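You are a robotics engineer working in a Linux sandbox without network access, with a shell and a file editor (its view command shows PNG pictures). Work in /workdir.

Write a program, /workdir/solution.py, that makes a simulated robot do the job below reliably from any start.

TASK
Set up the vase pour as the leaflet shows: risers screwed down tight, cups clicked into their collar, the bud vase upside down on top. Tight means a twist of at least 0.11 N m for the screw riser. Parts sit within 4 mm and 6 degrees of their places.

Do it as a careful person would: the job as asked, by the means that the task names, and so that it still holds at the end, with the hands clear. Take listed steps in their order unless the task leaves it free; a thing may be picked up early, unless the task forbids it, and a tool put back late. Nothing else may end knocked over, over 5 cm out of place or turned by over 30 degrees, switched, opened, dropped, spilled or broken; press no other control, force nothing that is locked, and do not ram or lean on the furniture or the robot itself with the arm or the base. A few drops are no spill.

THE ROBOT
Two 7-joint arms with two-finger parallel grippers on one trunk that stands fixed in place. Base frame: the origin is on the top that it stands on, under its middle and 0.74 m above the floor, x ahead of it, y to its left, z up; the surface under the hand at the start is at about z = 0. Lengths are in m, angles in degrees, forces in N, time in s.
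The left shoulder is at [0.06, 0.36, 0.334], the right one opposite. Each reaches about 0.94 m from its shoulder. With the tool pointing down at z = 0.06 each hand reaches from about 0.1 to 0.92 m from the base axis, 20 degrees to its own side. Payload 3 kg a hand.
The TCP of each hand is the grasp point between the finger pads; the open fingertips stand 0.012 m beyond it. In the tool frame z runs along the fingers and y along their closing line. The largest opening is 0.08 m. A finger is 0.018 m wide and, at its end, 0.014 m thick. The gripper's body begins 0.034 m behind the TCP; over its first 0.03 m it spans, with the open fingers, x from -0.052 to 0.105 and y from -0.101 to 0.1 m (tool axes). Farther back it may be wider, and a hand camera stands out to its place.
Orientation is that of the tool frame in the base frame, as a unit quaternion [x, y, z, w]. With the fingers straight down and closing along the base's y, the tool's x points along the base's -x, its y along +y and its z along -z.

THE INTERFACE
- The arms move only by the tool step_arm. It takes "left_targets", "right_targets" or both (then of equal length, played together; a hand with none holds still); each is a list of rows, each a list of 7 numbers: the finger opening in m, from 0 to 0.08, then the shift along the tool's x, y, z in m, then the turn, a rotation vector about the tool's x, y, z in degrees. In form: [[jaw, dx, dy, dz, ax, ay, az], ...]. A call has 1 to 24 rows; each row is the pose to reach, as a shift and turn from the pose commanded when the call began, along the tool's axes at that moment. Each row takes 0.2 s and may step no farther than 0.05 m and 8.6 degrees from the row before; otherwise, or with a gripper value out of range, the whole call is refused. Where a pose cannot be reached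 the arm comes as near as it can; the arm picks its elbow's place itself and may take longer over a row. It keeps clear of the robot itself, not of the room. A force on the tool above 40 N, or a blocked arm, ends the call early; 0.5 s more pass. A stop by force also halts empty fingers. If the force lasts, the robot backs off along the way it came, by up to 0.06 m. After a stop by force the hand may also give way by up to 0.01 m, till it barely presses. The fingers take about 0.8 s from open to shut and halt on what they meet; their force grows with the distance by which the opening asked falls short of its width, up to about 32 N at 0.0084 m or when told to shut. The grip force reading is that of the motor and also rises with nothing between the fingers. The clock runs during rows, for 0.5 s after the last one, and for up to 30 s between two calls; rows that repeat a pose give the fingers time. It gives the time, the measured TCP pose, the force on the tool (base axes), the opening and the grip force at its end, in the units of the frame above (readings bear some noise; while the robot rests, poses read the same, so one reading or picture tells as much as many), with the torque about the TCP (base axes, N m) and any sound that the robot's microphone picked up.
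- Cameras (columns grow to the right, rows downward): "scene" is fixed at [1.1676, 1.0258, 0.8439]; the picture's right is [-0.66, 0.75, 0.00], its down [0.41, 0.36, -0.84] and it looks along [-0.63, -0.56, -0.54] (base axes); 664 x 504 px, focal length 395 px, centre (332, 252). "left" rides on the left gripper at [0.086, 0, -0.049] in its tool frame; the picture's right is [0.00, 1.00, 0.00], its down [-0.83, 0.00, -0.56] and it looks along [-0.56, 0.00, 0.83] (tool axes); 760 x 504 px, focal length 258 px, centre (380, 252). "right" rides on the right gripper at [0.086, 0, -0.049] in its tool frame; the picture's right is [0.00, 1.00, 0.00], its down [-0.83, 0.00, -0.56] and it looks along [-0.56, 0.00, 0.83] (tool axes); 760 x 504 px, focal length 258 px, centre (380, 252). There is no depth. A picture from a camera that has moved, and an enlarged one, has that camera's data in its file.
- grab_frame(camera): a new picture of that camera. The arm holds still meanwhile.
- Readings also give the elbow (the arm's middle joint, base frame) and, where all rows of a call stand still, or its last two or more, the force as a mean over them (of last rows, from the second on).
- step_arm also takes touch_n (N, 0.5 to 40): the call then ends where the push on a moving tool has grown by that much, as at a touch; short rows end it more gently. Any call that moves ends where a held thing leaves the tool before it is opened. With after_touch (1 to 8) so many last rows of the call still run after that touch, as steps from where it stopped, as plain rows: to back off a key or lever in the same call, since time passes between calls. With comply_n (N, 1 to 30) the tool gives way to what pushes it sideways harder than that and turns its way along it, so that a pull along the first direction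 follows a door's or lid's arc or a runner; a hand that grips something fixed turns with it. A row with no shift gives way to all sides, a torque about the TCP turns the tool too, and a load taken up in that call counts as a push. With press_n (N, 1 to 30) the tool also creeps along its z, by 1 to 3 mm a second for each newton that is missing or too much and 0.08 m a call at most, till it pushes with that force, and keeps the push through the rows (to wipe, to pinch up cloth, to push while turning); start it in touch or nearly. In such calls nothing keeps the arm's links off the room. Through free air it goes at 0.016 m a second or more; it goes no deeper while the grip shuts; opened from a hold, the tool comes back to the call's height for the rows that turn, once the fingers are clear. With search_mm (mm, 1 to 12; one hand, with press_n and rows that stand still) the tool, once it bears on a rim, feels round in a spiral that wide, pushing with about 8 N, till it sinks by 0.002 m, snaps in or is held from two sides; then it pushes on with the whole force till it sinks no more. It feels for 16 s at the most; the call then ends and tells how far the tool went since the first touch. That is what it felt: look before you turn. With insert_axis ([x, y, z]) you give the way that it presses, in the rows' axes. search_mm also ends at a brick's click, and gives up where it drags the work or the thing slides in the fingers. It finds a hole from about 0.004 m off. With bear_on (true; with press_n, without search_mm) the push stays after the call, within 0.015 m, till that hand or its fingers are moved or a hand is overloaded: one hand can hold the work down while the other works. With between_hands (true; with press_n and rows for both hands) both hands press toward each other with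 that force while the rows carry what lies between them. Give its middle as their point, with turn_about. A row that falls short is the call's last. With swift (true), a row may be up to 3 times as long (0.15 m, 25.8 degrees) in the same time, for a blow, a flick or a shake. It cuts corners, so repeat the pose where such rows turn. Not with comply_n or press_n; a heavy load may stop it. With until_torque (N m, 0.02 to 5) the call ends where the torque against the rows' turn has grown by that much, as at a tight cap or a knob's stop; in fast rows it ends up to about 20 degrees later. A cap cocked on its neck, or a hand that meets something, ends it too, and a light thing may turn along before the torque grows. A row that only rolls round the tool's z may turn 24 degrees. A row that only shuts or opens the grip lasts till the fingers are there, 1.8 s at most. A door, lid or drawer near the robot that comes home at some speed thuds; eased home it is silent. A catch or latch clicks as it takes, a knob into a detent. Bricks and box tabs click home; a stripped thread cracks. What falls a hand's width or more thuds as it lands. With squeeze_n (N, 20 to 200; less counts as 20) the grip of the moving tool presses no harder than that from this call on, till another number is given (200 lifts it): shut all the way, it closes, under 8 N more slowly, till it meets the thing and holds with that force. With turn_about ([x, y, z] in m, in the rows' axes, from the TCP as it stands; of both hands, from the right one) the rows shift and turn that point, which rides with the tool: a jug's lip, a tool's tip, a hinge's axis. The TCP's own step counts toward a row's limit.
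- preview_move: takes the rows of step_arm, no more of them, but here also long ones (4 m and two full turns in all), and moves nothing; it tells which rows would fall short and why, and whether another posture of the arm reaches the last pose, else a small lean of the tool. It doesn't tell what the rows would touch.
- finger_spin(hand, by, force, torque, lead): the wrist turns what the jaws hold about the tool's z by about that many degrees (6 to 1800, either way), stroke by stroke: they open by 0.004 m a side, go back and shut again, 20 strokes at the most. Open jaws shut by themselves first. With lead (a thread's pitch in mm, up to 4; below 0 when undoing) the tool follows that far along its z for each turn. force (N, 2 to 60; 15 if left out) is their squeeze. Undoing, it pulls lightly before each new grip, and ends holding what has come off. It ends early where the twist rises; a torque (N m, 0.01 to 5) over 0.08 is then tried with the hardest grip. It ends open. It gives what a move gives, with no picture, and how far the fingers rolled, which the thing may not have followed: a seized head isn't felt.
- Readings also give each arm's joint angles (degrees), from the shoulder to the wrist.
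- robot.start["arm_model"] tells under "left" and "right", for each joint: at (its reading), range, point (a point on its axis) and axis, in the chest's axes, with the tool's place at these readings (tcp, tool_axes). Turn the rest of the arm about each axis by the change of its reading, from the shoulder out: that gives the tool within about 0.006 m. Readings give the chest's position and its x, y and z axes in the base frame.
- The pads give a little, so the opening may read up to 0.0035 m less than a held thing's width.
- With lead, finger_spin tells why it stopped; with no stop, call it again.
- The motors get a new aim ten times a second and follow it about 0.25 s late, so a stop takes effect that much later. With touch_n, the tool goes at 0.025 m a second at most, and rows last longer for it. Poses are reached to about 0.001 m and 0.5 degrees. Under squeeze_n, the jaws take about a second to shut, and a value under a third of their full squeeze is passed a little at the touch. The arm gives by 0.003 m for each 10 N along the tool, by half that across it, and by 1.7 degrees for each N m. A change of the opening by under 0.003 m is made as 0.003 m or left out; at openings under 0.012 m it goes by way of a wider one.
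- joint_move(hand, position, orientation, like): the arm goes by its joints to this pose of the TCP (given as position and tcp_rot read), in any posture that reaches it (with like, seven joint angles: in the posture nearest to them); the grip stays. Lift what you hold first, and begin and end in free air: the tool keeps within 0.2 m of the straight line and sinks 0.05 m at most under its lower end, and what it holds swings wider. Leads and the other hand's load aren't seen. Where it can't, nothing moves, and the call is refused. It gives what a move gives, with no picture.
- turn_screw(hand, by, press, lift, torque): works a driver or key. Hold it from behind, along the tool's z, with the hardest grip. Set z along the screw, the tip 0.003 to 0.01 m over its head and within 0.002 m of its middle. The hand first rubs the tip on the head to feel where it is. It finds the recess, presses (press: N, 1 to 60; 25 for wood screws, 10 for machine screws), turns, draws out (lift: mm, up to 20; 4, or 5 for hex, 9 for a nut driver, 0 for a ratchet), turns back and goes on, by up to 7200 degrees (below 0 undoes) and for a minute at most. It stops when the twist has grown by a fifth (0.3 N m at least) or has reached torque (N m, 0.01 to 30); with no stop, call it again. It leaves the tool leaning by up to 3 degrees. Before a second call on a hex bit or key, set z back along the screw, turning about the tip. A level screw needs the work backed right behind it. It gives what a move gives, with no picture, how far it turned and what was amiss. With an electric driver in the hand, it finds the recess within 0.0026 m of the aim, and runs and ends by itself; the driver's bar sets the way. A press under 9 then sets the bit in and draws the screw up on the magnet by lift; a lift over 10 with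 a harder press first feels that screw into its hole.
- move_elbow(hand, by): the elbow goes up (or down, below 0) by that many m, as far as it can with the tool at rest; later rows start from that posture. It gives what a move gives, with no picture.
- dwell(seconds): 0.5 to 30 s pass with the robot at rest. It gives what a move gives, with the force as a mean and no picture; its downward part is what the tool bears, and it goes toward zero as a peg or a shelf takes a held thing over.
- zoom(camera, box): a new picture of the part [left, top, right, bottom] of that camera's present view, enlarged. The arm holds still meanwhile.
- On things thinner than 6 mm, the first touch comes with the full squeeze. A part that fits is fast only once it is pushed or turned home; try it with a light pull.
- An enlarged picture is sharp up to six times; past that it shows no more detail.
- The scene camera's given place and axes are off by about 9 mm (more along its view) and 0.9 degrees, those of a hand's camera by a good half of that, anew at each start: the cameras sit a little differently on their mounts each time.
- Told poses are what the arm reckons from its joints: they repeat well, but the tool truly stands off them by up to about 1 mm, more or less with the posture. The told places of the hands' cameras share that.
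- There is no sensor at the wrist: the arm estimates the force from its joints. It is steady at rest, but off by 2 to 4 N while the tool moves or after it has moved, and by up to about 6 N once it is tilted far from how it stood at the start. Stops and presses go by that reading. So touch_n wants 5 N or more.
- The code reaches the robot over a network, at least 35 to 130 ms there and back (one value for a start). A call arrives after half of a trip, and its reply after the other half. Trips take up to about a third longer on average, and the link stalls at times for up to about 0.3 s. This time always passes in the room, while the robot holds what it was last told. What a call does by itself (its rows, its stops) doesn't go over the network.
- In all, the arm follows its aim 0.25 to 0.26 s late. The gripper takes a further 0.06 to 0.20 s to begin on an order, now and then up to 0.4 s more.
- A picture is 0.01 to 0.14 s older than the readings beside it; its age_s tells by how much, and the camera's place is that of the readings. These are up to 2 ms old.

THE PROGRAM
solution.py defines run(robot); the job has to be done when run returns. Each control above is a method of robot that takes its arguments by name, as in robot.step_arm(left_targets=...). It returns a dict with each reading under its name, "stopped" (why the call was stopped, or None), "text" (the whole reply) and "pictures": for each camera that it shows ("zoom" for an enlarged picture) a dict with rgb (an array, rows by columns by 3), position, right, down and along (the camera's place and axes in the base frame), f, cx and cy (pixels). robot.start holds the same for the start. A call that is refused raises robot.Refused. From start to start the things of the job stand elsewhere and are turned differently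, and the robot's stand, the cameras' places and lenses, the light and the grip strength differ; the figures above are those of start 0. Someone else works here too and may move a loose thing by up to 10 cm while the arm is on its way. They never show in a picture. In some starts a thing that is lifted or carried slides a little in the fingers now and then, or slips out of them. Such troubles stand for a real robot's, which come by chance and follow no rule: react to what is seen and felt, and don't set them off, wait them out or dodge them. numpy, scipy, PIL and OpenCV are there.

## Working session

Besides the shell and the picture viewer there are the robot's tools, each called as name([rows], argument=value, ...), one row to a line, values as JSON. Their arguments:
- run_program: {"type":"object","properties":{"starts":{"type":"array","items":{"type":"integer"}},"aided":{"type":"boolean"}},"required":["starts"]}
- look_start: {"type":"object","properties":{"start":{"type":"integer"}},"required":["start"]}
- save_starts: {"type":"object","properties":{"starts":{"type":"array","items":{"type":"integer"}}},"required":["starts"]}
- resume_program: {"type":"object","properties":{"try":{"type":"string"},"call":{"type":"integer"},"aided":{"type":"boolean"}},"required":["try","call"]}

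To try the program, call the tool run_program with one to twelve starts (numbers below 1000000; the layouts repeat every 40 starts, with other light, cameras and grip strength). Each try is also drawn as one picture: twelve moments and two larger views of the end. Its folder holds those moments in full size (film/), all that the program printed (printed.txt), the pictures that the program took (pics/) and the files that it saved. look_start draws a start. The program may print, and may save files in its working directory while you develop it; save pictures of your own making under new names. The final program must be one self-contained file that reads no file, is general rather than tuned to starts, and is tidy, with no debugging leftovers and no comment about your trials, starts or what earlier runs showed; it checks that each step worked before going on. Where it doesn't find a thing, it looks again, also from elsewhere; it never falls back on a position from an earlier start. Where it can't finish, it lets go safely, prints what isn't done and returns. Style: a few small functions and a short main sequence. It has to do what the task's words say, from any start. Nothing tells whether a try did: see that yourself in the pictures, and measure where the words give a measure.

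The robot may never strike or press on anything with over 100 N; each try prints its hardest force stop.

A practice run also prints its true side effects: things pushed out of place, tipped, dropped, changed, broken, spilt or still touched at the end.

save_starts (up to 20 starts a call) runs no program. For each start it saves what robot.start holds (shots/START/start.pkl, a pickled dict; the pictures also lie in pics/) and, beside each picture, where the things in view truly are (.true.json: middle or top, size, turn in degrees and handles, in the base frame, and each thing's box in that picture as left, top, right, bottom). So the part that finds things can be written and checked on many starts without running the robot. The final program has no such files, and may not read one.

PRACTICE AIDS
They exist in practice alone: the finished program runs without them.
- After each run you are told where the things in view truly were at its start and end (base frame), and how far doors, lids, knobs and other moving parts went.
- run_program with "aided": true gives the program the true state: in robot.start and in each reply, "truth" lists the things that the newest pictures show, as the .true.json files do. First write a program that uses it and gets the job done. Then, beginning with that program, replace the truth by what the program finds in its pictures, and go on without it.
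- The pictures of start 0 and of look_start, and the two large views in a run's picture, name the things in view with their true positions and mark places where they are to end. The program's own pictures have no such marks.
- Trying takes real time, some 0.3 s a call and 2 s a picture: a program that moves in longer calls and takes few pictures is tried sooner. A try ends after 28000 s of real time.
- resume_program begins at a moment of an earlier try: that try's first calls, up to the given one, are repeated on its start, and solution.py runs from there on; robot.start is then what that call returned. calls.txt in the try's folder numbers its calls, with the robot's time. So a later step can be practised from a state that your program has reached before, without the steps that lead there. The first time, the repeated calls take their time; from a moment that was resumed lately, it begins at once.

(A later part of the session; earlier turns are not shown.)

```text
  File "solution.py", line 1663, in do_next
    part = STEPS[kind](arms, scene, kind)
  File "solution.py", line 1595, in fit_riser
    arm, riser = bring(arms, scene, kind)
                 ~~~~~^^^^^^^^^^^^^^^^^^^
  File "solution.py", line 1528, in bring
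    return arm, seat(arm, hover(arm, like_frames(kind, place), depth, scene.part(base)), depth)
                          ~~~~~^^^^^^^^^^^^^^^^^^^^^^^^^^^^^^^^^^^^^^^^^^^^^^^^^^^^^^^^
  File "solution.py", line 1263, in hover
    if sight_held(arm, view) < 0.004:
       ~~~~~~~~~~^^^^^^^^^^^
  File "solution.py", line 1746, in sight_held
    dump('held', **view.dev, grasp=arm.grasp[1].dev)
                                   ^^^^^^^^^^^^^^^^
AttributeError: 'View' object has no attribute 'dev'

start 7: the program crashed; ended at 113 s after 59 calls; force stops 0; side effects: vp riser1 is still touched; picture: runs/019_start7/film.png
truly, at the start (base frame, m): drip pan middle [0.592, 0.062, 0.014], turned -24.0 degrees; white canvas middle [0.633, 0.35, 0.045], turned 91.0 degrees; pocket level middle [0.679, -0.212, 0.023], turned -50.0 degrees; wide cup middle [0.382, 0.379, 0.038], turned -105.0 degrees; bud vase middle [0.493, 0.301, 0.061], turned 6.0 degrees; screw riser middle [0.734, -0.357, 0.017], turned 77.0 degrees; screw riser middle [0.54, -0.134, 0.026], turned -163.0 degrees; screw riser middle [0.612, -0.284, 0.026], turned -150.0 degrees; screw riser middle [0.693, -0.29, 0.026], turned -170.0 degrees; cup collar middle [0.502, -0.295, 0.022], turned -33.0 degrees; slim cup middle [0.559, -0.221, 0.026], turned -122.0 degrees; parts board middle [0.556, -0.23, 0.005], turned 86.0 degrees; paint-stained t-shirt middle [0.34, -0.485, 0.054], its own corners (two of the hem, then the upper outer ends) [[0.319, -0.579, 0.002], [0.323, -0.542, 0.001], [0.418, -0.583, 0.021], [0.356, -0.58, 0.002]], the middle of its top edge [0.339, -0.436, 0.099], 12% lying open; parts board middle [0.583, 0.35, 0.025], turned 91.0 degrees; leaflet middle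 [0.278, 0.089, 0.133], turned 90.0 degrees
truly, at the end (base frame, m): drip pan middle [0.592, 0.062, 0.014], turned -24.0 degrees; white canvas middle [0.633, 0.35, 0.045], turned 91.0 degrees; pocket level middle [0.679, -0.212, 0.023], turned -50.0 degrees; wide cup middle [0.382, 0.379, 0.038], turned -105.0 degrees; bud vase middle [0.493, 0.301, 0.061], turned 6.0 degrees; screw riser middle [0.516, 0.055, 0.07], turned -113.0 degrees; screw riser middle [0.54, -0.134, 0.026], turned -163.0 degrees; screw riser middle [0.612, -0.284, 0.026], turned -150.0 degrees; screw riser middle [0.693, -0.29, 0.026], turned -170.0 degrees; slim cup middle [0.559, -0.221, 0.026], turned -122.0 degrees; leaflet middle [0.278, 0.089, 0.133], turned 90.0 degrees; parts board middle [0.556, -0.23, 0.005], turned 86.0 degrees; parts board middle [0.583, 0.35, 0.025], turned 91.0 degrees; parts board middle [0.4, 0.345, -0.212], turned 90.0 degrees
Traceback (most recent call last):
  File "solution.py", line 1780, in run
    try: _run(Spy(robot))
         ~~~~^^^^^^^^^^^^
  File "solution.py", line 1675, in run
    do_next(arms, scene, trouble)
    ~~~~~~~^^^^^^^^^^^^^^^^^^^^^^
  File "solution.py", line 1778, in do_next
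    _do_next(arms, scene, trouble); save_state(arms, scene, len(scene.built))
    ~~~~~~~~^^^^^^^^^^^^^^^^^^^^^^
  File "solution.py", line 1663, in do_next
    part = STEPS[kind](arms, scene, kind)
  File "solution.py", line 1595, in fit_riser
    arm, riser = bring(arms, scene, kind)
                 ~~~~~^^^^^^^^^^^^^^^^^^^
  File "solution.py", line 1528, in bring
    return arm, seat(arm, hover(arm, like_frames(kind, place), depth, scene.part(base)), depth)
                          ~~~~~^^^^^^^^^^^^^^^^^^^^^^^^^^^^^^^^^^^^^^^^^^^^^^^^^^^^^^^^
  File "solution.py", line 1263, in hover
    if sight_held(arm, view) < 0.004:
       ~~~~~~~~~~^^^^^^^^^^^
  File "solution.py", line 1746, in sight_held
    dump('held', **view.dev, grasp=arm.grasp[1].dev)
                                   ^^^^^^^^^^^^^^^^
AttributeError: 'View' object has no attribute 'dev'

start 9: the program crashed; ended at 114 s after 62 calls; force stops 0; side effects: vp riser4 is still touched; picture: runs/019_start9/film.png
truly, at the start (base frame, m): drip pan middle [0.596, 0.05, 0.014], turned -5.0 degrees; white canvas middle [0.635, 0.353, 0.045], turned 92.0 degrees; pocket level middle [0.698, -0.162, 0.023], turned 14.0 degrees; wide cup middle [0.464, 0.488, 0.042], turned -1.0 degrees; bud vase middle [0.478, 0.24, 0.061], turned -143.0 degrees; screw riser middle [0.679, -0.296, 0.032], turned 93.0 degrees; screw riser middle [0.64, -0.243, 0.026], turned -51.0 degrees; screw riser middle [0.621, -0.314, 0.026], turned -91.0 degrees; screw riser middle [0.622, -0.104, 0.022], turned 165.0 degrees; cup collar middle [0.51, -0.349, 0.021], turned 14.0 degrees; slim cup middle [0.516, -0.225, 0.026], turned 28.0 degrees; parts board middle [0.565, -0.232, 0.005], turned 93.0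 degrees; leaflet middle [0.256, 0.11, 0.133], turned 88.0 degrees; parts board middle [0.585, 0.351, 0.025], turned 92.0 degrees; paint-stained t-shirt middle [0.34, -0.485, 0.054], its own corners (two of the hem, then the upper outer ends) [[0.319, -0.579, 0.002], [0.323, -0.542, 0.001], [0.418, -0.583, 0.021], [0.356, -0.58, 0.002]], the middle of its top edge [0.339, -0.436, 0.099], 12% lying open
truly, at the end (base frame, m): drip pan middle [0.596, 0.05, 0.014], turned -5.0 degrees; white canvas middle [0.635, 0.353, 0.045], turned 92.0 degrees; pocket level middle [0.698, -0.162, 0.023], turned 14.0 degrees; wide cup middle [0.464, 0.488, 0.042], turned -1.0 degrees; bud vase middle [0.478, 0.24, 0.061], turned -143.0 degrees; screw riser middle [0.679, -0.296, 0.032], turned 93.0 degrees; screw riser middle [0.64, -0.243, 0.026], turned -51.0 degrees; screw riser middle [0.621, -0.314, 0.026], turned -91.0 degrees; screw riser middle [0.585, -0.161, 0.047], turned -150.0 degrees; slim cup middle [0.516, -0.225, 0.026], turned 28.0 degrees; parts board middle [0.565, -0.232, 0.005], turned 93.0 degrees; parts board middle [0.585, 0.351, 0.025], turned 92.0 degrees; paint-stained t-shirt middle [0.34, -0.485, 0.054], its own corners (two of the hem, then the upper outer ends) [[0.319, -0.579, 0.002], [0.323, -0.542, 0.001], [0.418, -0.583, 0.021], [0.356, -0.58, 0.002]], the middle of its top edge [0.339, -0.436, 0.099], 12% lying open; parts board middle [0.4, -0.23, -0.304], turned 90.0 degrees; leaflet middle [0.256, 0.11, 0.133], turned 88.0 degrees
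Setback: no room to handle the riser
Traceback (most recent call last):
  File "solution.py", line 1780, in run
    try: _run(Spy(robot))
         ~~~~^^^^^^^^^^^^
  File "solution.py", line 1675, in run
    do_next(arms, scene, trouble)
    ~~~~~~~^^^^^^^^^^^^^^^^^^^^^^
  File "solution.py", line 1778, in do_next
    _do_next(arms, scene, trouble); save_state(arms, scene, len(scene.built))
    ~~~~~~~~^^^^^^^^^^^^^^^^^^^^^^
  File "solution.py", line 1658, in do_next
    make_room(arms, scene, trouble.point)
    ~~~~~~~~~^^^^^^^^^^^^^^^^^^^^^^^^^^^^
  File "solution.py", line 1318, in make_room
    scene.cleared = shift_to_spot(arm, thing, 2 * thing.middle - point, {tilt, -tilt % 360}).middle
                    ~~~~~~~~~~~~~^^^^^^^^^^^^^^^^^^^^^^^^^^^^^^^^^^^^^^^^^^^^^^^^^^^^^^^^^^^
  File "solution.py", line 1301, in shift_to_spot
    return put_down(arm, goals)
  File "solution.py", line 1289, in put_down
    tool = hover(arm, goals)
  File "solution.py", line 1263, in hover
    if sight_held(arm, view) < 0.004:
       ~~~~~~~~~~^^^^^^^^^^^
  File "solution.py", line 1746, in sight_held
    dump('held', **view.dev, grasp=arm.grasp[1].dev)
                                   ^^^^^^^^^^^^^^^^
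AttributeError: 'View' object has no attribute 'dev'

start 12: the program crashed; ended at 116 s after 60 calls; force stops 0; side effects: vp riser1 is still touched; picture: runs/019_start12/film.png
truly, at the start (base frame, m): drip pan middle [0.555, 0.02, 0.014], turned 87.0 degrees; white canvas middle [0.591, 0.313, 0.045], turned 93.0 degrees; pocket level middle [0.682, -0.185, 0.023], turned -145.0 degrees; wide cup middle [0.442, 0.268, 0.047], turned -171.0 degrees; bud vase middle [0.325, 0.299, 0.052], turned 157.0 degrees; screw riser middle [0.623, -0.333, 0.026], turned -62.0 degrees; screw riser middle [0.6, -0.251, 0.026], turned -74.0 degrees; screw riser middle [0.527, -0.212, 0.026], turned 128.0 degrees; screw riser middle [0.583, -0.174, 0.026], turned -39.0 degrees; cup collar middle [0.509, -0.379, 0.022], turned 178.0 degrees; slim cup middle [0.463, -0.244, 0.067], turned 93.0 degrees; parts board middle [0.545, -0.28, 0.005], turned 93.0 degrees; parts board middle [0.541, 0.311, 0.025], turned 93.0 degrees; paint-stained t-shirt middle [0.29, -0.535, 0.054], its own corners (two of the hem, then the upper outer ends) [[0.269, -0.629, 0.002], [0.273, -0.592, 0.001], [0.368, -0.634, 0.021], [0.306, -0.63, 0.002]], the middle of its top edge [0.289, -0.486, 0.099], 12% lying open
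truly, at the end (base frame, m): drip pan middle [0.555, 0.02, 0.014], turned 87.0 degrees; white canvas middle [0.591, 0.313, 0.045], turned 93.0 degrees; pocket level middle [0.682, -0.185, 0.023], turned -145.0 degrees; wide cup middle [0.442, 0.268, 0.047], turned -171.0 degrees; bud vase middle [0.325, 0.299, 0.052], turned 157.0 degrees; screw riser middle [0.591, -0.045, 0.07], turned 15.0 degrees; screw riser middle [0.6, -0.251, 0.026], turned -74.0 degrees; screw riser middle [0.527, -0.212, 0.026], turned 128.0 degrees; screw riser middle [0.583, -0.174, 0.026], turned -39.0 degrees; cup collar middle [0.509, -0.379, 0.022], turned 178.0 degrees; slim cup middle [0.463, -0.244, 0.067], turned 93.0 degrees; parts board middle [0.545, -0.28, 0.005], turned 93.0 degrees; leaflet middle [0.262, -0.005, 0.133], turned 91.0 degrees; parts board middle [0.541, 0.311, 0.025], turned 93.0 degrees
Traceback (most recent call last):
  File "solution.py", line 1780, in run
    try: _run(Spy(robot))
         ~~~~^^^^^^^^^^^^
  File "solution.py", line 1675, in run
    do_next(arms, scene, trouble)
    ~~~~~~~^^^^^^^^^^^^^^^^^^^^^^
  File "solution.py", line 1778, in do_next
    _do_next(arms, scene, trouble); save_state(arms, scene, len(scene.built))
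    ~~~~~~~~^^^^^^^^^^^^^^^^^^^^^^
  File "solution.py", line 1663, in do_next
    part = STEPS[kind](arms, scene, kind)
  File "solution.py", line 1595, in fit_riser
    arm, riser = bring(arms, scene, kind)
                 ~~~~~^^^^^^^^^^^^^^^^^^^
  File "solution.py", line 1528, in bring
    return arm, seat(arm, hover(arm, like_frames(kind, place), depth, scene.part(base)), depth)
                          ~~~~~^^^^^^^^^^^^^^^^^^^^^^^^^^^^^^^^^^^^^^^^^^^^^^^^^^^^^^^^
  File "solution.py", line 1263, in hover
    if sight_held(arm, view) < 0.004:
       ~~~~~~~~~~^^^^^^^^^^^
  File "solution.py", line 1746, in sight_held
    dump('held', **view.dev, grasp=arm.grasp[1].dev)
                                   ^^^^^^^^^^^^^^^^
AttributeError: 'View' object has no attribute 'dev'

start 15: the program crashed; ended at 115 s after 60 calls; force stops 0; side effects: vp riser1 is still touched; picture: runs/019_start15/film.png
truly, at the start (base frame, m): drip pan middle [0.555, -0.044, 0.014], turned 91.0 degrees; white canvas middle [0.647, 0.242, 0.045], turned 89.0 degrees; pocket level middle [0.723, -0.236, 0.023], turned 169.0 degrees; wide cup middle [0.434, 0.152, 0.043], turned 85.0 degrees; bud vase middle [0.486, 0.384, 0.056], turned 118.0 degrees; screw riser middle [0.704, -0.423, 0.026], turned -162.0 degrees; screw riser middle [0.608, -0.226, 0.026], turned 8.0 degrees; screw riser middle [0.523, -0.438, 0.026], turned -133.0 degrees; screw riser middle [0.52, -0.242, 0.026], turned 30.0 degrees; cup collar middle [0.541, -0.364, 0.022], turned -76.0 degrees; slim cup middle [0.512, -0.296, 0.067], turned 95.0 degrees; parts board middle [0.597, 0.242, 0.025], turned 89.0 degrees; parts board middle [0.595, -0.329, 0.005], turned 95.0 degrees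; paint-stained t-shirt middle [0.34, -0.585, 0.054], its own corners (two of the hem, then the upper outer ends) [[0.319, -0.679, 0.002], [0.323, -0.642, 0.001], [0.418, -0.684, 0.021], [0.356, -0.68, 0.002]], the middle of its top edge [0.339, -0.536, 0.099], 12% lying open
truly, at the end (base frame, m): drip pan middle [0.555, -0.044, 0.014], turned 91.0 degrees; white canvas middle [0.647, 0.242, 0.045], turned 89.0 degrees; pocket level middle [0.723, -0.236, 0.023], turned 169.0 degrees; wide cup middle [0.434, 0.152, 0.043], turned 85.0 degrees; bud vase middle [0.486, 0.384, 0.056], turned 118.0 degrees; screw riser middle [0.594, -0.107, 0.071], turned 60.0 degrees; screw riser middle [0.608, -0.226, 0.026], turned 8.0 degrees; screw riser middle [0.523, -0.438, 0.026], turned -133.0 degrees; screw riser middle [0.52, -0.242, 0.026], turned 30.0 degrees; cup collar middle [0.541, -0.364, 0.022], turned -76.0 degrees; slim cup middle [0.512, -0.296, 0.067], turned 95.0 degrees; parts board middle [0.595, -0.329, 0.005], turned 95.0 degrees; leaflet middle [0.254, -0.033, 0.133], turned 99.0 degrees; parts board middle [0.597, 0.242, 0.025], turned 89.0 degrees
Traceback (most recent call last):
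  File "solution.py", line 1780, in run
    try: _run(Spy(robot))
         ~~~~^^^^^^^^^^^^
  File "solution.py", line 1675, in run
    do_next(arms, scene, trouble)
    ~~~~~~~^^^^^^^^^^^^^^^^^^^^^^
  File "solution.py", line 1778, in do_next
    _do_next(arms, scene, trouble); save_state(arms, scene, len(scene.built))
    ~~~~~~~~^^^^^^^^^^^^^^^^^^^^^^
  File "solution.py", line 1663, in do_next
    part = STEPS[kind](arms, scene, kind)
  File "solution.py", line 1595, in fit_riser
    arm, riser = bring(arms, scene, kind)
                 ~~~~~^^^^^^^^^^^^^^^^^^^
  File "solution.py", line 1528, in bring
    return arm, seat(arm, hover(arm, like_frames(kind, place), depth, scene.part(base)), depth)
                          ~~~~~^^^^^^^^^^^^^^^^^^^^^^^^^^^^^^^^^^^^^^^^^^^^^^^^^^^^^^^^
  File "solution.py", line 1263, in hover
    if sight_held(arm, view) < 0.004:
       ~~~~~~~~~~^^^^^^^^^^^
  File "solution.py", line 1746, in sight_held
    dump('held', **view.dev, grasp=arm.grasp[1].dev)
                                   ^^^^^^^^^^^^^^^^
AttributeError: 'View' object has no attribute 'dev'

start 16: the program crashed; ended at 108 s after 59 calls; force stops 0; side effects: vp riser3 is still touched; picture: runs/019_start16/film.png
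truly, at the start (base frame, m): drip pan middle [0.579, -0.055, 0.014], turned -9.0 degrees; white canvas middle [0.651, 0.228, 0.045], turned 94.0 degrees; pocket level middle [0.672, -0.277, 0.023], turned 15.0 degrees; wide cup middle [0.482, 0.195, 0.047], turned 166.0 degrees; bud vase middle [0.46, 0.404, 0.027], turned 179.0 degrees; screw riser middle [0.657, -0.336, 0.026], turned -88.0 degrees; screw riser middle [0.557, -0.319, 0.026], turned -114.0 degrees; screw riser middle [0.762, -0.374, 0.017], turned -179.0 degrees; screw riser middle [0.526, -0.226, 0.026], turned 60.0 degrees; cup collar middle [0.508, -0.448, 0.02], turned 16.0 degrees; slim cup middle [0.5, -0.29, 0.067], turned 90.0 degrees; parts board middle [0.58, -0.33, 0.005], turned 90.0 degrees; parts board middle [0.601, 0.225, 0.025], turned 94.0 degrees; paint-stained t-shirt middle [0.34, -0.585, 0.054], its own corners (two of the hem, then the upper outer ends) [[0.319, -0.679, 0.002], [0.323, -0.642, 0.001], [0.418, -0.683, 0.021], [0.356, -0.68, 0.002]], the middle of its top edge [0.339, -0.536, 0.099], 12% lying open; leaflet middle [0.249, 0.043, 0.133], turned 91.0 degrees
truly, at the end (base frame, m): drip pan middle [0.579, -0.055, 0.014], turned -9.0 degrees; white canvas middle [0.651, 0.228, 0.045], turned 94.0 degrees; pocket level middle [0.672, -0.277, 0.023], turned 15.0 degrees; wide cup middle [0.482, 0.195, 0.047], turned 166.0 degrees; bud vase middle [0.46, 0.404, 0.027], turned 179.0 degrees; screw riser middle [0.657, -0.336, 0.026], turned -88.0 degrees; screw riser middle [0.557, -0.319, 0.026], turned -114.0 degrees; screw riser middle [0.509, -0.369, 0.054], turned -48.0 degrees; screw riser middle [0.526, -0.226, 0.026], turned 60.0 degrees; cup collar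 middle [0.508, -0.448, 0.02], turned 16.0 degrees; slim cup middle [0.5, -0.29, 0.067], turned 90.0 degrees; parts board middle [0.58, -0.33, 0.005], turned 90.0 degrees; paint-stained t-shirt middle [0.34, -0.585, 0.054], its own corners (two of the hem, then the upper outer ends) [[0.319, -0.679, 0.002], [0.323, -0.642, 0.001], [0.418, -0.683, 0.021], [0.356, -0.68, 0.002]], the middle of its top edge [0.339, -0.536, 0.099], 12% lying open; parts board middle [0.4, -0.33, -0.304], turned 90.0 degrees; parts board middle [0.601, 0.225, 0.025], turned 94.0 degrees
Traceback (most recent call last):
  File "solution.py", line 1522, in bring
    pick(arm, thing, like_frames(kind, place), depth)
    ~~~~^^^^^^^^^^^^^^^^^^^^^^^^^^^^^^^^^^^^^^^^^^^^^
  File "solution.py", line 1241, in pick
    grip, frame, posture = plan_pick(arm, thing, goals, depth)
                           ~~~~~~~~~^^^^^^^^^^^^^^^^^^^^^^^^^^
  File "solution.py", line 1708, in outer
    r = inner(*a, **k); after(r, *a, **k); return r
  File "solution.py", line 1208, in plan_pick
    raise Blocked(f"no room to handle the {thing.kind.name}", goals[0][0][:3, 3] if at_goal else thing.middle)
<run_path>.Blocked: no room to handle the riser

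During handling of the above exception, another exception occurred:

Traceback (most recent call last):
  File "solution.py", line 1780, in run
    try: _run(Spy(robot))
         ~~~~^^^^^^^^^^^^
  File "solution.py", line 1675, in run
    do_next(arms, scene, trouble)
    ~~~~~~~^^^^^^^^^^^^^^^^^^^^^^
  File "solution.py", line 1778, in do_next
    _do_next(arms, scene, trouble); save_state(arms, scene, len(scene.built))
    ~~~~~~~~^^^^^^^^^^^^^^^^^^^^^^
  File "solution.py", line 1663, in do_next
    part = STEPS[kind](arms, scene, kind)
  File "solution.py", line 1595, in fit_riser
    arm, riser = bring(arms, scene, kind)
                 ~~~~~^^^^^^^^^^^^^^^^^^^
  File "solution.py", line 1526, in bring
    thing = turn_over(arm, thing)
  File "solution.py", line 1308, in turn_over
    return shift_to_spot(arm, thing, (2 * thing.middle + arm.scene.pan.middle) / 3, tilts)
  File "solution.py", line 1301, in shift_to_spot
    return put_down(arm, goals)
  File "solution.py", line 1289, in put_down
    tool = hover(arm, goals)
  File "solution.py", line 1263, in hover
    if sight_held(arm, view) < 0.004:
       ~~~~~~~~~~^^^^^^^^^^^
  File "solution.py", line 1746, in sight_held
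    dump('held', **view.dev, grasp=arm.grasp[1].dev)
                                   ^^^^^^^^^^^^^^^^
AttributeError: 'View' object has no attribute 'dev'
```

```bash
cd /workdir && wc -l src/*.py && cat src/i_handle.py
```

```text
  120 src/a_geom.py
   73 src/b_kin.py
   99 src/c_shape.py
  157 src/d_cam.py
  160 src/e_see.py
  129 src/f_world.py
  206 src/g_arm.py
  159 src/h_survey.py
  230 src/i_handle.py
  113 src/j_canvas.py
  239 src/k_job.py
   48 src/x_base.py
   16 src/x_cal.py
   99 src/x_dev.py
   23 src/x_e1.py
   15 src/x_e2.py
 1886 total


# ---------------------------------------------------------------- picking and placing

# Heights above a part's foot at which it is gripped from its top, and from its side.
END_GRIP = {RISER: 0.022, SLIM: 0.095, WIDE: 0.058, COLLAR: 0.0245, VASE: 0.085, LEVEL: 0.016}
SIDE_GRIPS = {RISER: (0.022, 0.027), SLIM: (0.07, 0.085, 0.1), WIDE: (0.025, 0.045), COLLAR: (0.008,),
              VASE: (0.059, 0.074, 0.044), LEVEL: (0.016,)}
STANDING_TILTS = {RISER: (0, 8, -8, 16, -16)}
HOVER = 0.02


def grip_at(kind, height, pitch, short=0.003):
    """The tool in a thing's frame, a little short of its axis at height; at pitch 0 it comes from the thing's top."""
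    return pose(Z * (height - kind.height / 2), downward(0, pitch)) @ pose(-Z * short)


def side_grips(kind):
    """Grips across a thing's axis, each with its cost; shallow ones and those from foot to top come last."""
    pitches = np.arange(-180, 180, 7.5)
    grips = [(grip_at(kind, height, pitch), 0.2 * rank) for rank, height in enumerate(SIDE_GRIPS[kind]) for pitch in pitches]
    grips += [(grip_at(kind, SIDE_GRIPS[kind][0], pitch, 0.007), 1.5) for pitch in (75, 90, 105, -75, -90, -105)]
    if kind is LEVEL:
        grips += [(pose(rot=turn(X, 90)) @ grip_at(kind, kind.height / 2, pitch, 0.012), 1) for pitch in pitches]
    return grips + [(pose(X * 0.003, axes(-X, side * Y)), 2.5) for side in (-1, 1) if kind is RISER]


def grips_for(thing):
    """The grips that suit the way a thing rests, each with its cost."""
    kind = thing.kind
    if thing.axis[2] < 0.9:
        return side_grips(kind)
    from_top = [(grip_at(kind, END_GRIP[kind], pitch), abs(pitch) / 12) for pitch in (0, 10, -10, 20, -20, 30, -30)]
    return from_top + [(grip, cost + 2) for grip, cost in side_grips(kind)[::2]]


def opening(kind, grip):
    return min(OPEN, np.ptp(kind.skin @ grip[:3, 1]) + 0.015)


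def squeeze(kind):
    return 200 if kind in (RISER, LEVEL) else 20


def like_frames(kind, T):
    """The frames in which a thing fills the same room as in T, each at no cost."""
    T = pose(T[:3, 3], axes(T[:3, 2], Z + 0.001 * X)) if kind.round else T
    return [(T @ pose(rot=turn(Z, a)), 0) for a in range(0, 360, 15 if kind.round else 180)]


def resting_frames(scene, thing, near, tilts):
    """Frames in which a thing rests on a free spot at one of the tilts; leaning and pointing away from the robot cost."""
    radius = max(np.linalg.norm(thing.kind.skin @ turn(Y, tilt)[:2].T, axis=1).max() for tilt in tilts)
    spots = scene.free_spots(thing, radius, near)
    if not spots:
        raise Trouble(f"no free spot for the {thing.kind.name}")
    turns = [(turn(Z, yaw) @ turn(Y, tilt), (wrap(tilt, 90) / 12) ** 2) for yaw in range(0, 360, 30) for tilt in tilts]
    return [(rested(thing.kind, rot, spot), cost + 0.15 * rank + 0.5 * rot[0, 2])
            for rank, spot in enumerate(spots) for rot, cost in turns]


def ranked(arm, frames, grip, balls, without=()):
    """The frames in which the hand has room for a grip, each after its cost, the cheapest first."""
    tools = np.array([T for T, _ in frames]) @ grip
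    slant, rise = np.abs(tools[:, 2, 1]), tools[:, 2, 2]
    outward = unit((tools[:, :3, 3] - arm.chain.points[0]) * (X + Y))
    cost = [cost for _, cost in frames] + np.arccos(np.clip(-rise, -1, 1)) ** 2 + 4 * slant + arm.scene.whims(len(frames))
    cost += np.sum((0.15 * tools[:, :3, 0] - 0.5 * tools[:, :3, 2]) * outward, 1)
    palms = carried(PALM, tools)
    possible = np.flatnonzero((slant < 0.4) & (rise < 0.4) & np.all(palms[..., 2] > palms[..., 3], 1))
    if len(possible):
        cost[possible] += arm.scene.risk(carried(balls, tools[possible]), without)
    return sorted(((cost[k], frames[k][0]) for k in possible if np.isfinite(cost[k])), key=lambda pair: pair[0])


def best_reachable(arm, options, grip, balls, lift, without=()):
    """Cost, frame and posture of the best of the ranked frames that the arm can come to and leave."""
    best = np.inf, None, None
    for cost, frame in options[:24]:
        if cost + 0.4 < best[0]:
            tool = frame @ grip
            posture = arm.posture(tool, balls, (-BACK_OFF * tool[:3, 2], lift * Z), without=without)
            if posture is not None and cost + arm.chain.strain(posture) < best[0]:
                best = cost + arm.chain.strain(posture), frame, posture
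    return best


def plan_pick(arm, thing, goals, depth):
    """The grip, frame and posture with which the arm best takes a thing to bring it to one of the goals."""
    frames, grips, plans, best = like_frames(thing.kind, thing.T), grips_for(thing), [], (np.inf,)
    for grip, cost in grips:
        balls = hand_balls(opening(thing.kind, grip))
        picks = ranked(arm, frames, grip, balls)
        puts = picks and ranked(arm, goals, grip, balls, [thing])
        if puts:
            plans.append((cost + picks[0][0] + puts[0][0], cost, grip, balls, picks, puts))
    for bound, cost, grip, balls, picks, puts in sorted(plans, key=lambda plan: plan[0])[:20]:
        if bound + 0.6 < best[0]:
            pick_cost, frame, posture = best_reachable(arm, picks, grip, balls, LIFT, [thing])
            if pick_cost < np.inf:
                cost += pick_cost + best_reachable(arm, puts, grip, balls, depth + HOVER, [thing])[0]
                best = (cost, grip, frame, posture) if cost < best[0] else best
    if best[0] == np.inf:
        at_goal = not any(ranked(arm, goals, grip, hand_balls(opening(thing.kind, grip)), [thing]) for grip, _ in grips)
        raise Blocked(f"no room to handle the {thing.kind.name}", goals[0][0][:3, 3] if at_goal else thing.middle)
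    return best[1:]


def plan_put(arm, goals, depth):
    """The goal and posture that the arm best takes the held thing to, without turning it more than need be."""
    grip, now = inverse(arm.held.T), arm.T @ arm.held.T
    balls = hand_balls(opening(arm.held.kind, grip))
    goals = [(T, cost + 0.2 * Rotation.from_matrix(now[:3, :3].T @ T[:3, :3]).magnitude() ** 2) for T, cost in goals]
    cost, goal, posture = best_reachable(arm, ranked(arm, goals, grip, balls), grip, balls, depth + HOVER)
    if cost == np.inf:
        raise Blocked(f"no room for the hand at the {arm.held.kind.name}'s place", goals[0][0][:3, 3])
    return goal, posture


def reach_for(arm, thing, tool, posture):
    """Brings the open fingers round a thing, after a last look that it is still there."""
    arm.set_jaw(opening(thing.kind, inverse(thing.T) @ tool))
    arm.approach(tool, posture, -BACK_OFF * tool[:3, 2])
    if vacated(thing, arm.look()):
        raise Trouble(f"the {thing.kind.name} has moved")
    arm.move(tool, touch_n=8)


def close_on(arm, held):
    """Shuts the fingers on a thing that is posed in the tool frame, and checks their opening."""
    arm.set_jaw(0, squeeze_n=squeeze(held.kind))
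    if abs(held.distance(Y * arm.width / 2 + np.outer((-0.006, 0.003, 0.012), Z)).min()) > 0.005:
        raise Trouble(f"the fingers did not close on the {held.kind.name} as they should")


def pick(arm, thing, goals, depth=0.0):
    """Takes up a loose thing in a way that suits the goals; gives the view of it in the fingers."""
    grip, frame, posture = plan_pick(arm, thing, goals, depth)
    reach_for(arm, thing, frame @ grip, posture)
    held = Thing(thing.kind, inverse(grip))
    close_on(arm, held)
    arm.held, arm.grasp = held, (held, arm.look())
    arm.scene.loose.remove(thing)
    arm.move(shifted(arm.T, LIFT * Z), step=0.012)


def sight_held(arm, view):
    """Notes how the held thing sits between the pads; gives by how far that differs from before."""
    return 0


def hover(arm, goals, depth=0.0, base=None):
    """Carries the held thing over the best of the goals; gives the tool pose that puts it there."""
    for _ in range(4):
        goal, posture = plan_put(arm, goals, depth)
        arm.approach(goal @ inverse(arm.held.T), posture, Z * (depth + HOVER))
        view = arm.look()
        if base and vacated(base, view):
            raise Trouble(f"the {base.kind.name} has moved")
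        if sight_held(arm, view) < 0.004:
            return goal @ inverse(arm.held.T)
    raise Trouble(f"the {arm.held.kind.name} keeps sliding in the fingers")


def touch_down(arm, tool):
    """Lowers the held thing till it bears; gives how far above tool that was."""
    arm.sink(shifted(tool, -Z * 0.008))
    return arm.T[2, 3] - tool[2, 3]


def let_go(arm):
    """Opens the fingers, draws them back and notes the thing as loose."""
    held, arm.held = arm.held, None
    thing = Thing(held.kind, arm.T @ held.T)
    arm.set_jaw(opening(held.kind, inverse(held.T)))
    arm.scene.loose.append(thing)
    back_off(arm)
    return thing


def back_off(arm):
    arm.retreat([-BACK_OFF * arm.T[:3, 2], BACK_OFF * unit(Z - arm.T[:3, 2]), BACK_OFF * Z])


def put_down(arm, goals):
    tool = hover(arm, goals)
    arm.move(shifted(tool, Z * 0.012), step=0.01)
    touch_down(arm, tool)
    thing = let_go(arm)
    thing.T = settled(thing)
    return thing


def shift_to_spot(arm, thing, near, tilts):
    """Sets a thing down on a free spot, with its axis at one of the tilts from upright."""
    goals = resting_frames(arm.scene, thing, near, tilts)
    pick(arm, thing, goals)
    return put_down(arm, goals)


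def turn_over(arm, thing):
    """Sets a thing down a quarter turn nearer to standing on its foot."""
    far = thing.axis[2] < -0.7 or (thing.kind is LEVEL and abs(thing.T[2, 1]) > 0.7)
    tilts = (90, -90) if far else STANDING_TILTS.get(thing.kind, (0,))
    return shift_to_spot(arm, thing, (2 * thing.middle + arm.scene.pan.middle) / 3, tilts)


def make_room(arms, scene, point):
    """Moves the loose thing that most crowds a point to a free spot, the same way up; what was just moved comes last."""
    things = [thing for thing in scene.loose if thing.kind is not CANVAS and thing.distance(point) < 0.25]
    for thing in sorted(things, key=lambda thing: thing.distance(point) - thing.middle[2] + (flat_gap(thing.middle, scene.cleared) < 0.015)):
        arm = arm_for(arms, thing.middle)
        tilt = 90 * round(angle(locate(arm, thing).axis, Z) / 90)
        with suppress(Blocked):
            scene.cleared = shift_to_spot(arm, thing, 2 * thing.middle - point, {tilt, -tilt % 360}).middle
            return
    raise Trouble("nothing can be moved out of the way")


def come_over(arm, thing, height, jaw):
    """Brings the fingers, pointing down, over a standing thing; gives the tool pose at height above its foot."""
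    grip, balls = grip_at(thing.kind, height, 0, 0), hand_balls(jaw)
    frames = like_frames(thing.kind, pose(thing.middle, axes(Z, thing.T[:3, 0])))
    frames = [(T, 0.2 * np.radians(angle((T @ grip)[:3, 0], arm.T[:3, 0])) ** 2) for T, _ in frames]
    _, frame, posture = best_reachable(arm, ranked(arm, frames, grip, balls, [thing]), grip, balls, LIFT, [thing])
    if frame is None:
        raise Blocked(f"no room over the {thing.kind.name}", thing.middle)
    arm.set_jaw(jaw)
    arm.approach(frame @ grip, posture, Z * 0.035)
    return frame @ grip
```

```bash
cd /workdir && cat src/x_dev.py && cat build.py && cat ed.py && cat lg.sh
```

```text
# ---- development logging
import pickle, time, base64, traceback, builtins
LOGF = open('log.txt', 'w'); DEV = dict(truth=[], clock=0, n=0, views=[], arms=None, k=0)
def log(*a):
    builtins.print('%d|%.0f' % (DEV['n'], DEV['clock']), *a, file=LOGF, flush=True)
def print(*a):
    log('PRINT', *a); builtins.print(*a)
TN = {'riser': 'screw riser', 'slim cup': 'slim cup', 'wide cup': 'wide cup', 'collar': 'cup collar', 'vase': 'bud vase', 'level': 'pocket level', 'canvas': 'white canvas', 'pan': 'drip pan'}
def mm(v): return '[' + ' '.join('%.1f' % (x * 1000) for x in v) + ']'
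def truth_of(th):
    T = [t for t in DEV['truth'] if t['name'] == TN.get(th.kind.name)]
    return min(T, key=lambda t: np.linalg.norm(t['centre'] - th.middle)) if T else None
def versus(th):
    s = '%s %s tilt %.1f yaw %.1f' % (th.kind.name, mm(th.middle), angle(th.axis, Z), bearing(th.axis if th.kind.round else th.T[:3, 0]))
    if t := truth_of(th):
        s += ' | err %s tilt %s yaw %s' % (mm(th.middle - t['centre'] + (0.004 * Z if th.kind is PAN else 0)), t['tilt'], t['yaw'])
    return s
def wrapfn(owner, name, after):
    inner = owner[name] if isinstance(owner, dict) else getattr(owner, name)
    def outer(*a, **k):
        r = inner(*a, **k); after(r, *a, **k); return r
    owner.__setitem__(name, outer) if isinstance(owner, dict) else setattr(owner, name, outer)
class Spy:
    def __init__(s, robot): s.robot = robot; s.start = robot.start; s.Refused = robot.Refused
    def __getattr__(s, name):
        def f(**k):
            try: r = getattr(s.robot, name)(**k)
            except s.Refused as e:
                log('  refused', name, e, k if name == 'joint_move' else ''); raise
            DEV['n'] += 1
            DEV['clock'] = r.get('clock', DEV['clock'])
            if r.get('truth') and name == 'grab_frame': DEV['truth'] = r['truth']
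            if name != 'grab_frame':
                sides = [x for x in ('right', 'left') if x + '_targets' in k or k.get('hand') == x]
                extra = [l for l in r['text'].split('\n') if l and not l.startswith(('left_', 'right_', 'chest', 'clock', 'head', 'left joints', 'right joints'))]
                opt = {a: b for a, b in k.items() if a not in ('left_targets', 'right_targets', 'hand', 'position', 'orientation', 'like', 'insert_axis')}
                off = ''
                if name == 'joint_move':
                    d = np.abs(np.array(k['like']) - r[k['hand'] + '_joint angles']).max()
                    if d > 8: off = 'OFF POSTURE %s vs %s' % (np.round(k['like']), r[k['hand'] + '_joint angles'])
                log('  ', name if not off and not extra else name.replace('joint_', 'j'), opt or '', *('%s %s w%.1f F%s' % (x[0], mm(r[x + '_position']), r[x + '_width'] * 1000, r[x + '_force']) for x in sides), extra or '', off)
            return r
        return f
G = globals()
wrapfn(G, 'refit', lambda r, th, v, d=None: log('refit', versus(r[0]), 'sup %.2f' % r[1], 'moved', mm(r[0].middle - th.middle)))
wrapfn(G, 'plan_pick', lambda r, arm, th, *a: log('plan', arm.side, th.kind.name, 'tool tilt %.0f cam z %.2f pitch %.0f at %s' % (angle((r[1] @ r[0])[:3, 2], -Z), (r[1] @ r[0])[2, 0], angle(r[0][:3, 2], -Z), mm((r[1] @ r[0])[:3, 3]))))
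def dump(tag, **k):
    pickle.dump(k, open('%s_%03d.pkl' % (tag, DEV['n']), 'wb'))
def raw(v): return dict(rgb=cv2.imencode('.png', v.rgb)[1], told=v.told, f=v.f, middle=v.middle, jaw=v.jaw, fix=v.fix, gain=v.gain)
def after_look(view, arm):
    if arm.held:
        th = Thing(arm.held.kind, arm.T @ arm.held.T); t = truth_of(th); first = arm.grasp is None or DEV.get('grasped') is not arm.grasp
        view.dev = dict(view=raw(view), tool=arm.T, held=arm.held.T, kind=th.kind.name, truth=t, n=DEV['n'])
        if t: log('held', versus(th), 'truth-expected in tool', mm(arm.T[:3, :3].T @ (t['centre'] - th.middle)))
wrapfn(Arm, 'look', after_look)
_sight = sight_held
def sight_held(arm, view):
    th = Thing(arm.held.kind, arm.T @ arm.held.T); t = truth_of(th)
    dump('held', **view.dev, grasp=arm.grasp[1].dev)
    if REAL_SIGHT or not DEV['truth']:
        r = _sight(arm, view); log('held seen: changed %.1f' % (r * 1000), versus(Thing(th.kind, arm.T @ arm.held.T))); return r
    if t and np.linalg.norm(t['centre'] - th.middle) > 0.004:
        log('SLID by truth')
        arm.held = Thing(th.kind, inverse(arm.T) @ pose(t['centre'], th.T[:3, :3])); return 1
    return 0
REAL_SIGHT = False
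wrapfn(G, 'follow_pan', lambda r, sc, v: log('pan', versus(sc.pan)))
wrapfn(G, 'feel_top', lambda r, *a: log('top at %.1f' % (r * 1000)))
wrapfn(G, 'plan_carry', lambda r, arms, c, p: log('carry', r[1], 'turn %.0f' % wrap(bearing(r[0][:3, 0]) - bearing(c.T[:3, 0])), [(mm((c.T @ g)[:3, 3]), round(angle(g[:3, 2], -Z)), round(float(g[2, 0]), 2)) for g, _ in r[2]]))
wrapfn(G, 'lay_canvas', lambda r, arms, c, p: log('laid', versus(c), 'place', mm(p[:3, 3])))
wrapfn(G, 'touch_down', lambda r, *a, **k: log('lowered, above goal %.1f' % (r * 1000)))
def after_survey(r, arms, sc):
    log('survey', *('\n     ' + versus(t) for t in [sc.pan, *sc.loose])); save_state(arms, sc, 's')
wrapfn(G, 'survey', after_survey)
def save_state(arms, scene, tag):
    def tt(t): return (t.kind.name, t.T, t.kind.half)
    st = dict(cam=[(a.fix, a.gain) for a in arms], pan=scene.pan.T, desk=scene.desk, **{k: [tt(t) for t in getattr(scene, k)] for k in ('fixed', 'boards', 'built', 'loose')})
    pickle.dump(st, open('state_%s_call%d.pkl' % (tag, DEV['n']), 'wb'))
def load_state(arms, scene, blob):
    st = pickle.loads(base64.b64decode(blob)); K = {k.name: k for k in (*PARTS, PAN, BOARD, LEAFLET)}
    for a, (f, g) in zip(arms, st['cam']): a.fix, a.gain = f, g; a.jaw = OPEN if a.width > 0.078 else a.width
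    scene.pan, scene.desk = Thing(PAN, st['pan']), st['desk']
    for k in ('fixed', 'boards', 'built', 'loose'):
        setattr(scene, k, [Thing(K[n], T) if n in K else cuboid((0, 0, 0), 2 * h, T) for n, T, h in st[k]])
class Enough(Exception): pass
_do_next, _run = do_next, run
def do_next(arms, scene, trouble):
    if STATE and not scene.pan: load_state(arms, scene, STATE)
    if len(scene.built) >= LAST: raise Enough
    log('=== STEP', len(scene.built) + 1, left_to_do(scene)[0].name, 'cpu %.0f' % time.process_time())
    _do_next(arms, scene, trouble); save_state(arms, scene, len(scene.built))
def run(robot):
    try: _run(Spy(robot))
    except Enough: pass
    except Exception:
        log(traceback.format_exc()); raise
    log('END cpu %.0f' % time.process_time())
# usage: build.py final | build.py [last [statefile]] [extra=..]
import sys,glob,base64,subprocess
src=''.join(open(f).read() for f in sorted(glob.glob('/workdir/src/[a-w]_*.py')))
a=[x for x in sys.argv[1:] if '=' not in x]; o=dict(x.split('=') for x in sys.argv[1:] if '=' in x)
if a[:1]!=['final']:
    last=int(a[0]) if a else 99
    state=base64.b64encode(open(a[1],'rb').read()).decode() if len(a)>1 else ''
    src+=open('/workdir/src/x_dev.py').read()+f"LAST, STATE = {last}, {state!r}\n"
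    if 'extra' in o: src+=open(o['extra']).read()
open('/workdir/solution.py','w').write(src)
subprocess.run('cd /tmp; python3 /workdir/lint.py /workdir/solution.py',shell=True)
def sub(fn,*pairs):
    import glob
    f=glob.glob(f'/workdir/src/{fn}_*.py')[0]; s=open(f).read()
    for a,b in zip(pairs[::2],pairs[1::2]):
        assert s.count(a)==1,(fn,s.count(a),a[:60])
        s=s.replace(a,b)
    open(f,'w').write(s)
def cut(fn,start,end,new):
    import glob
    f=glob.glob(f'/workdir/src/{fn}_*.py')[0]; s=open(f).read()
    assert s.count(start)==1,(fn,s.count(start),start)
    a=s.index(start); b=s.index(end,a+1) if end else len(s)
    open(f,'w').write(s[:a]+new+s[b:])
# lg.sh dir from to [width] : compact log between calls
awk -F'|' -v a=$2 -v b=$3 '$1+0>=a && $1+0<=b' runs/$1/log.txt | grep -v "joint_move\|^     " | sed "s/the force on the tool changed by as much as was asked; the commanded pose now lies on the row.*/touch/; s/stopped in row/STOP/; s/ (right hand)//; s/ (left hand)//; s/    step_arm/ s/" | cut -c1-${4:-170}
```

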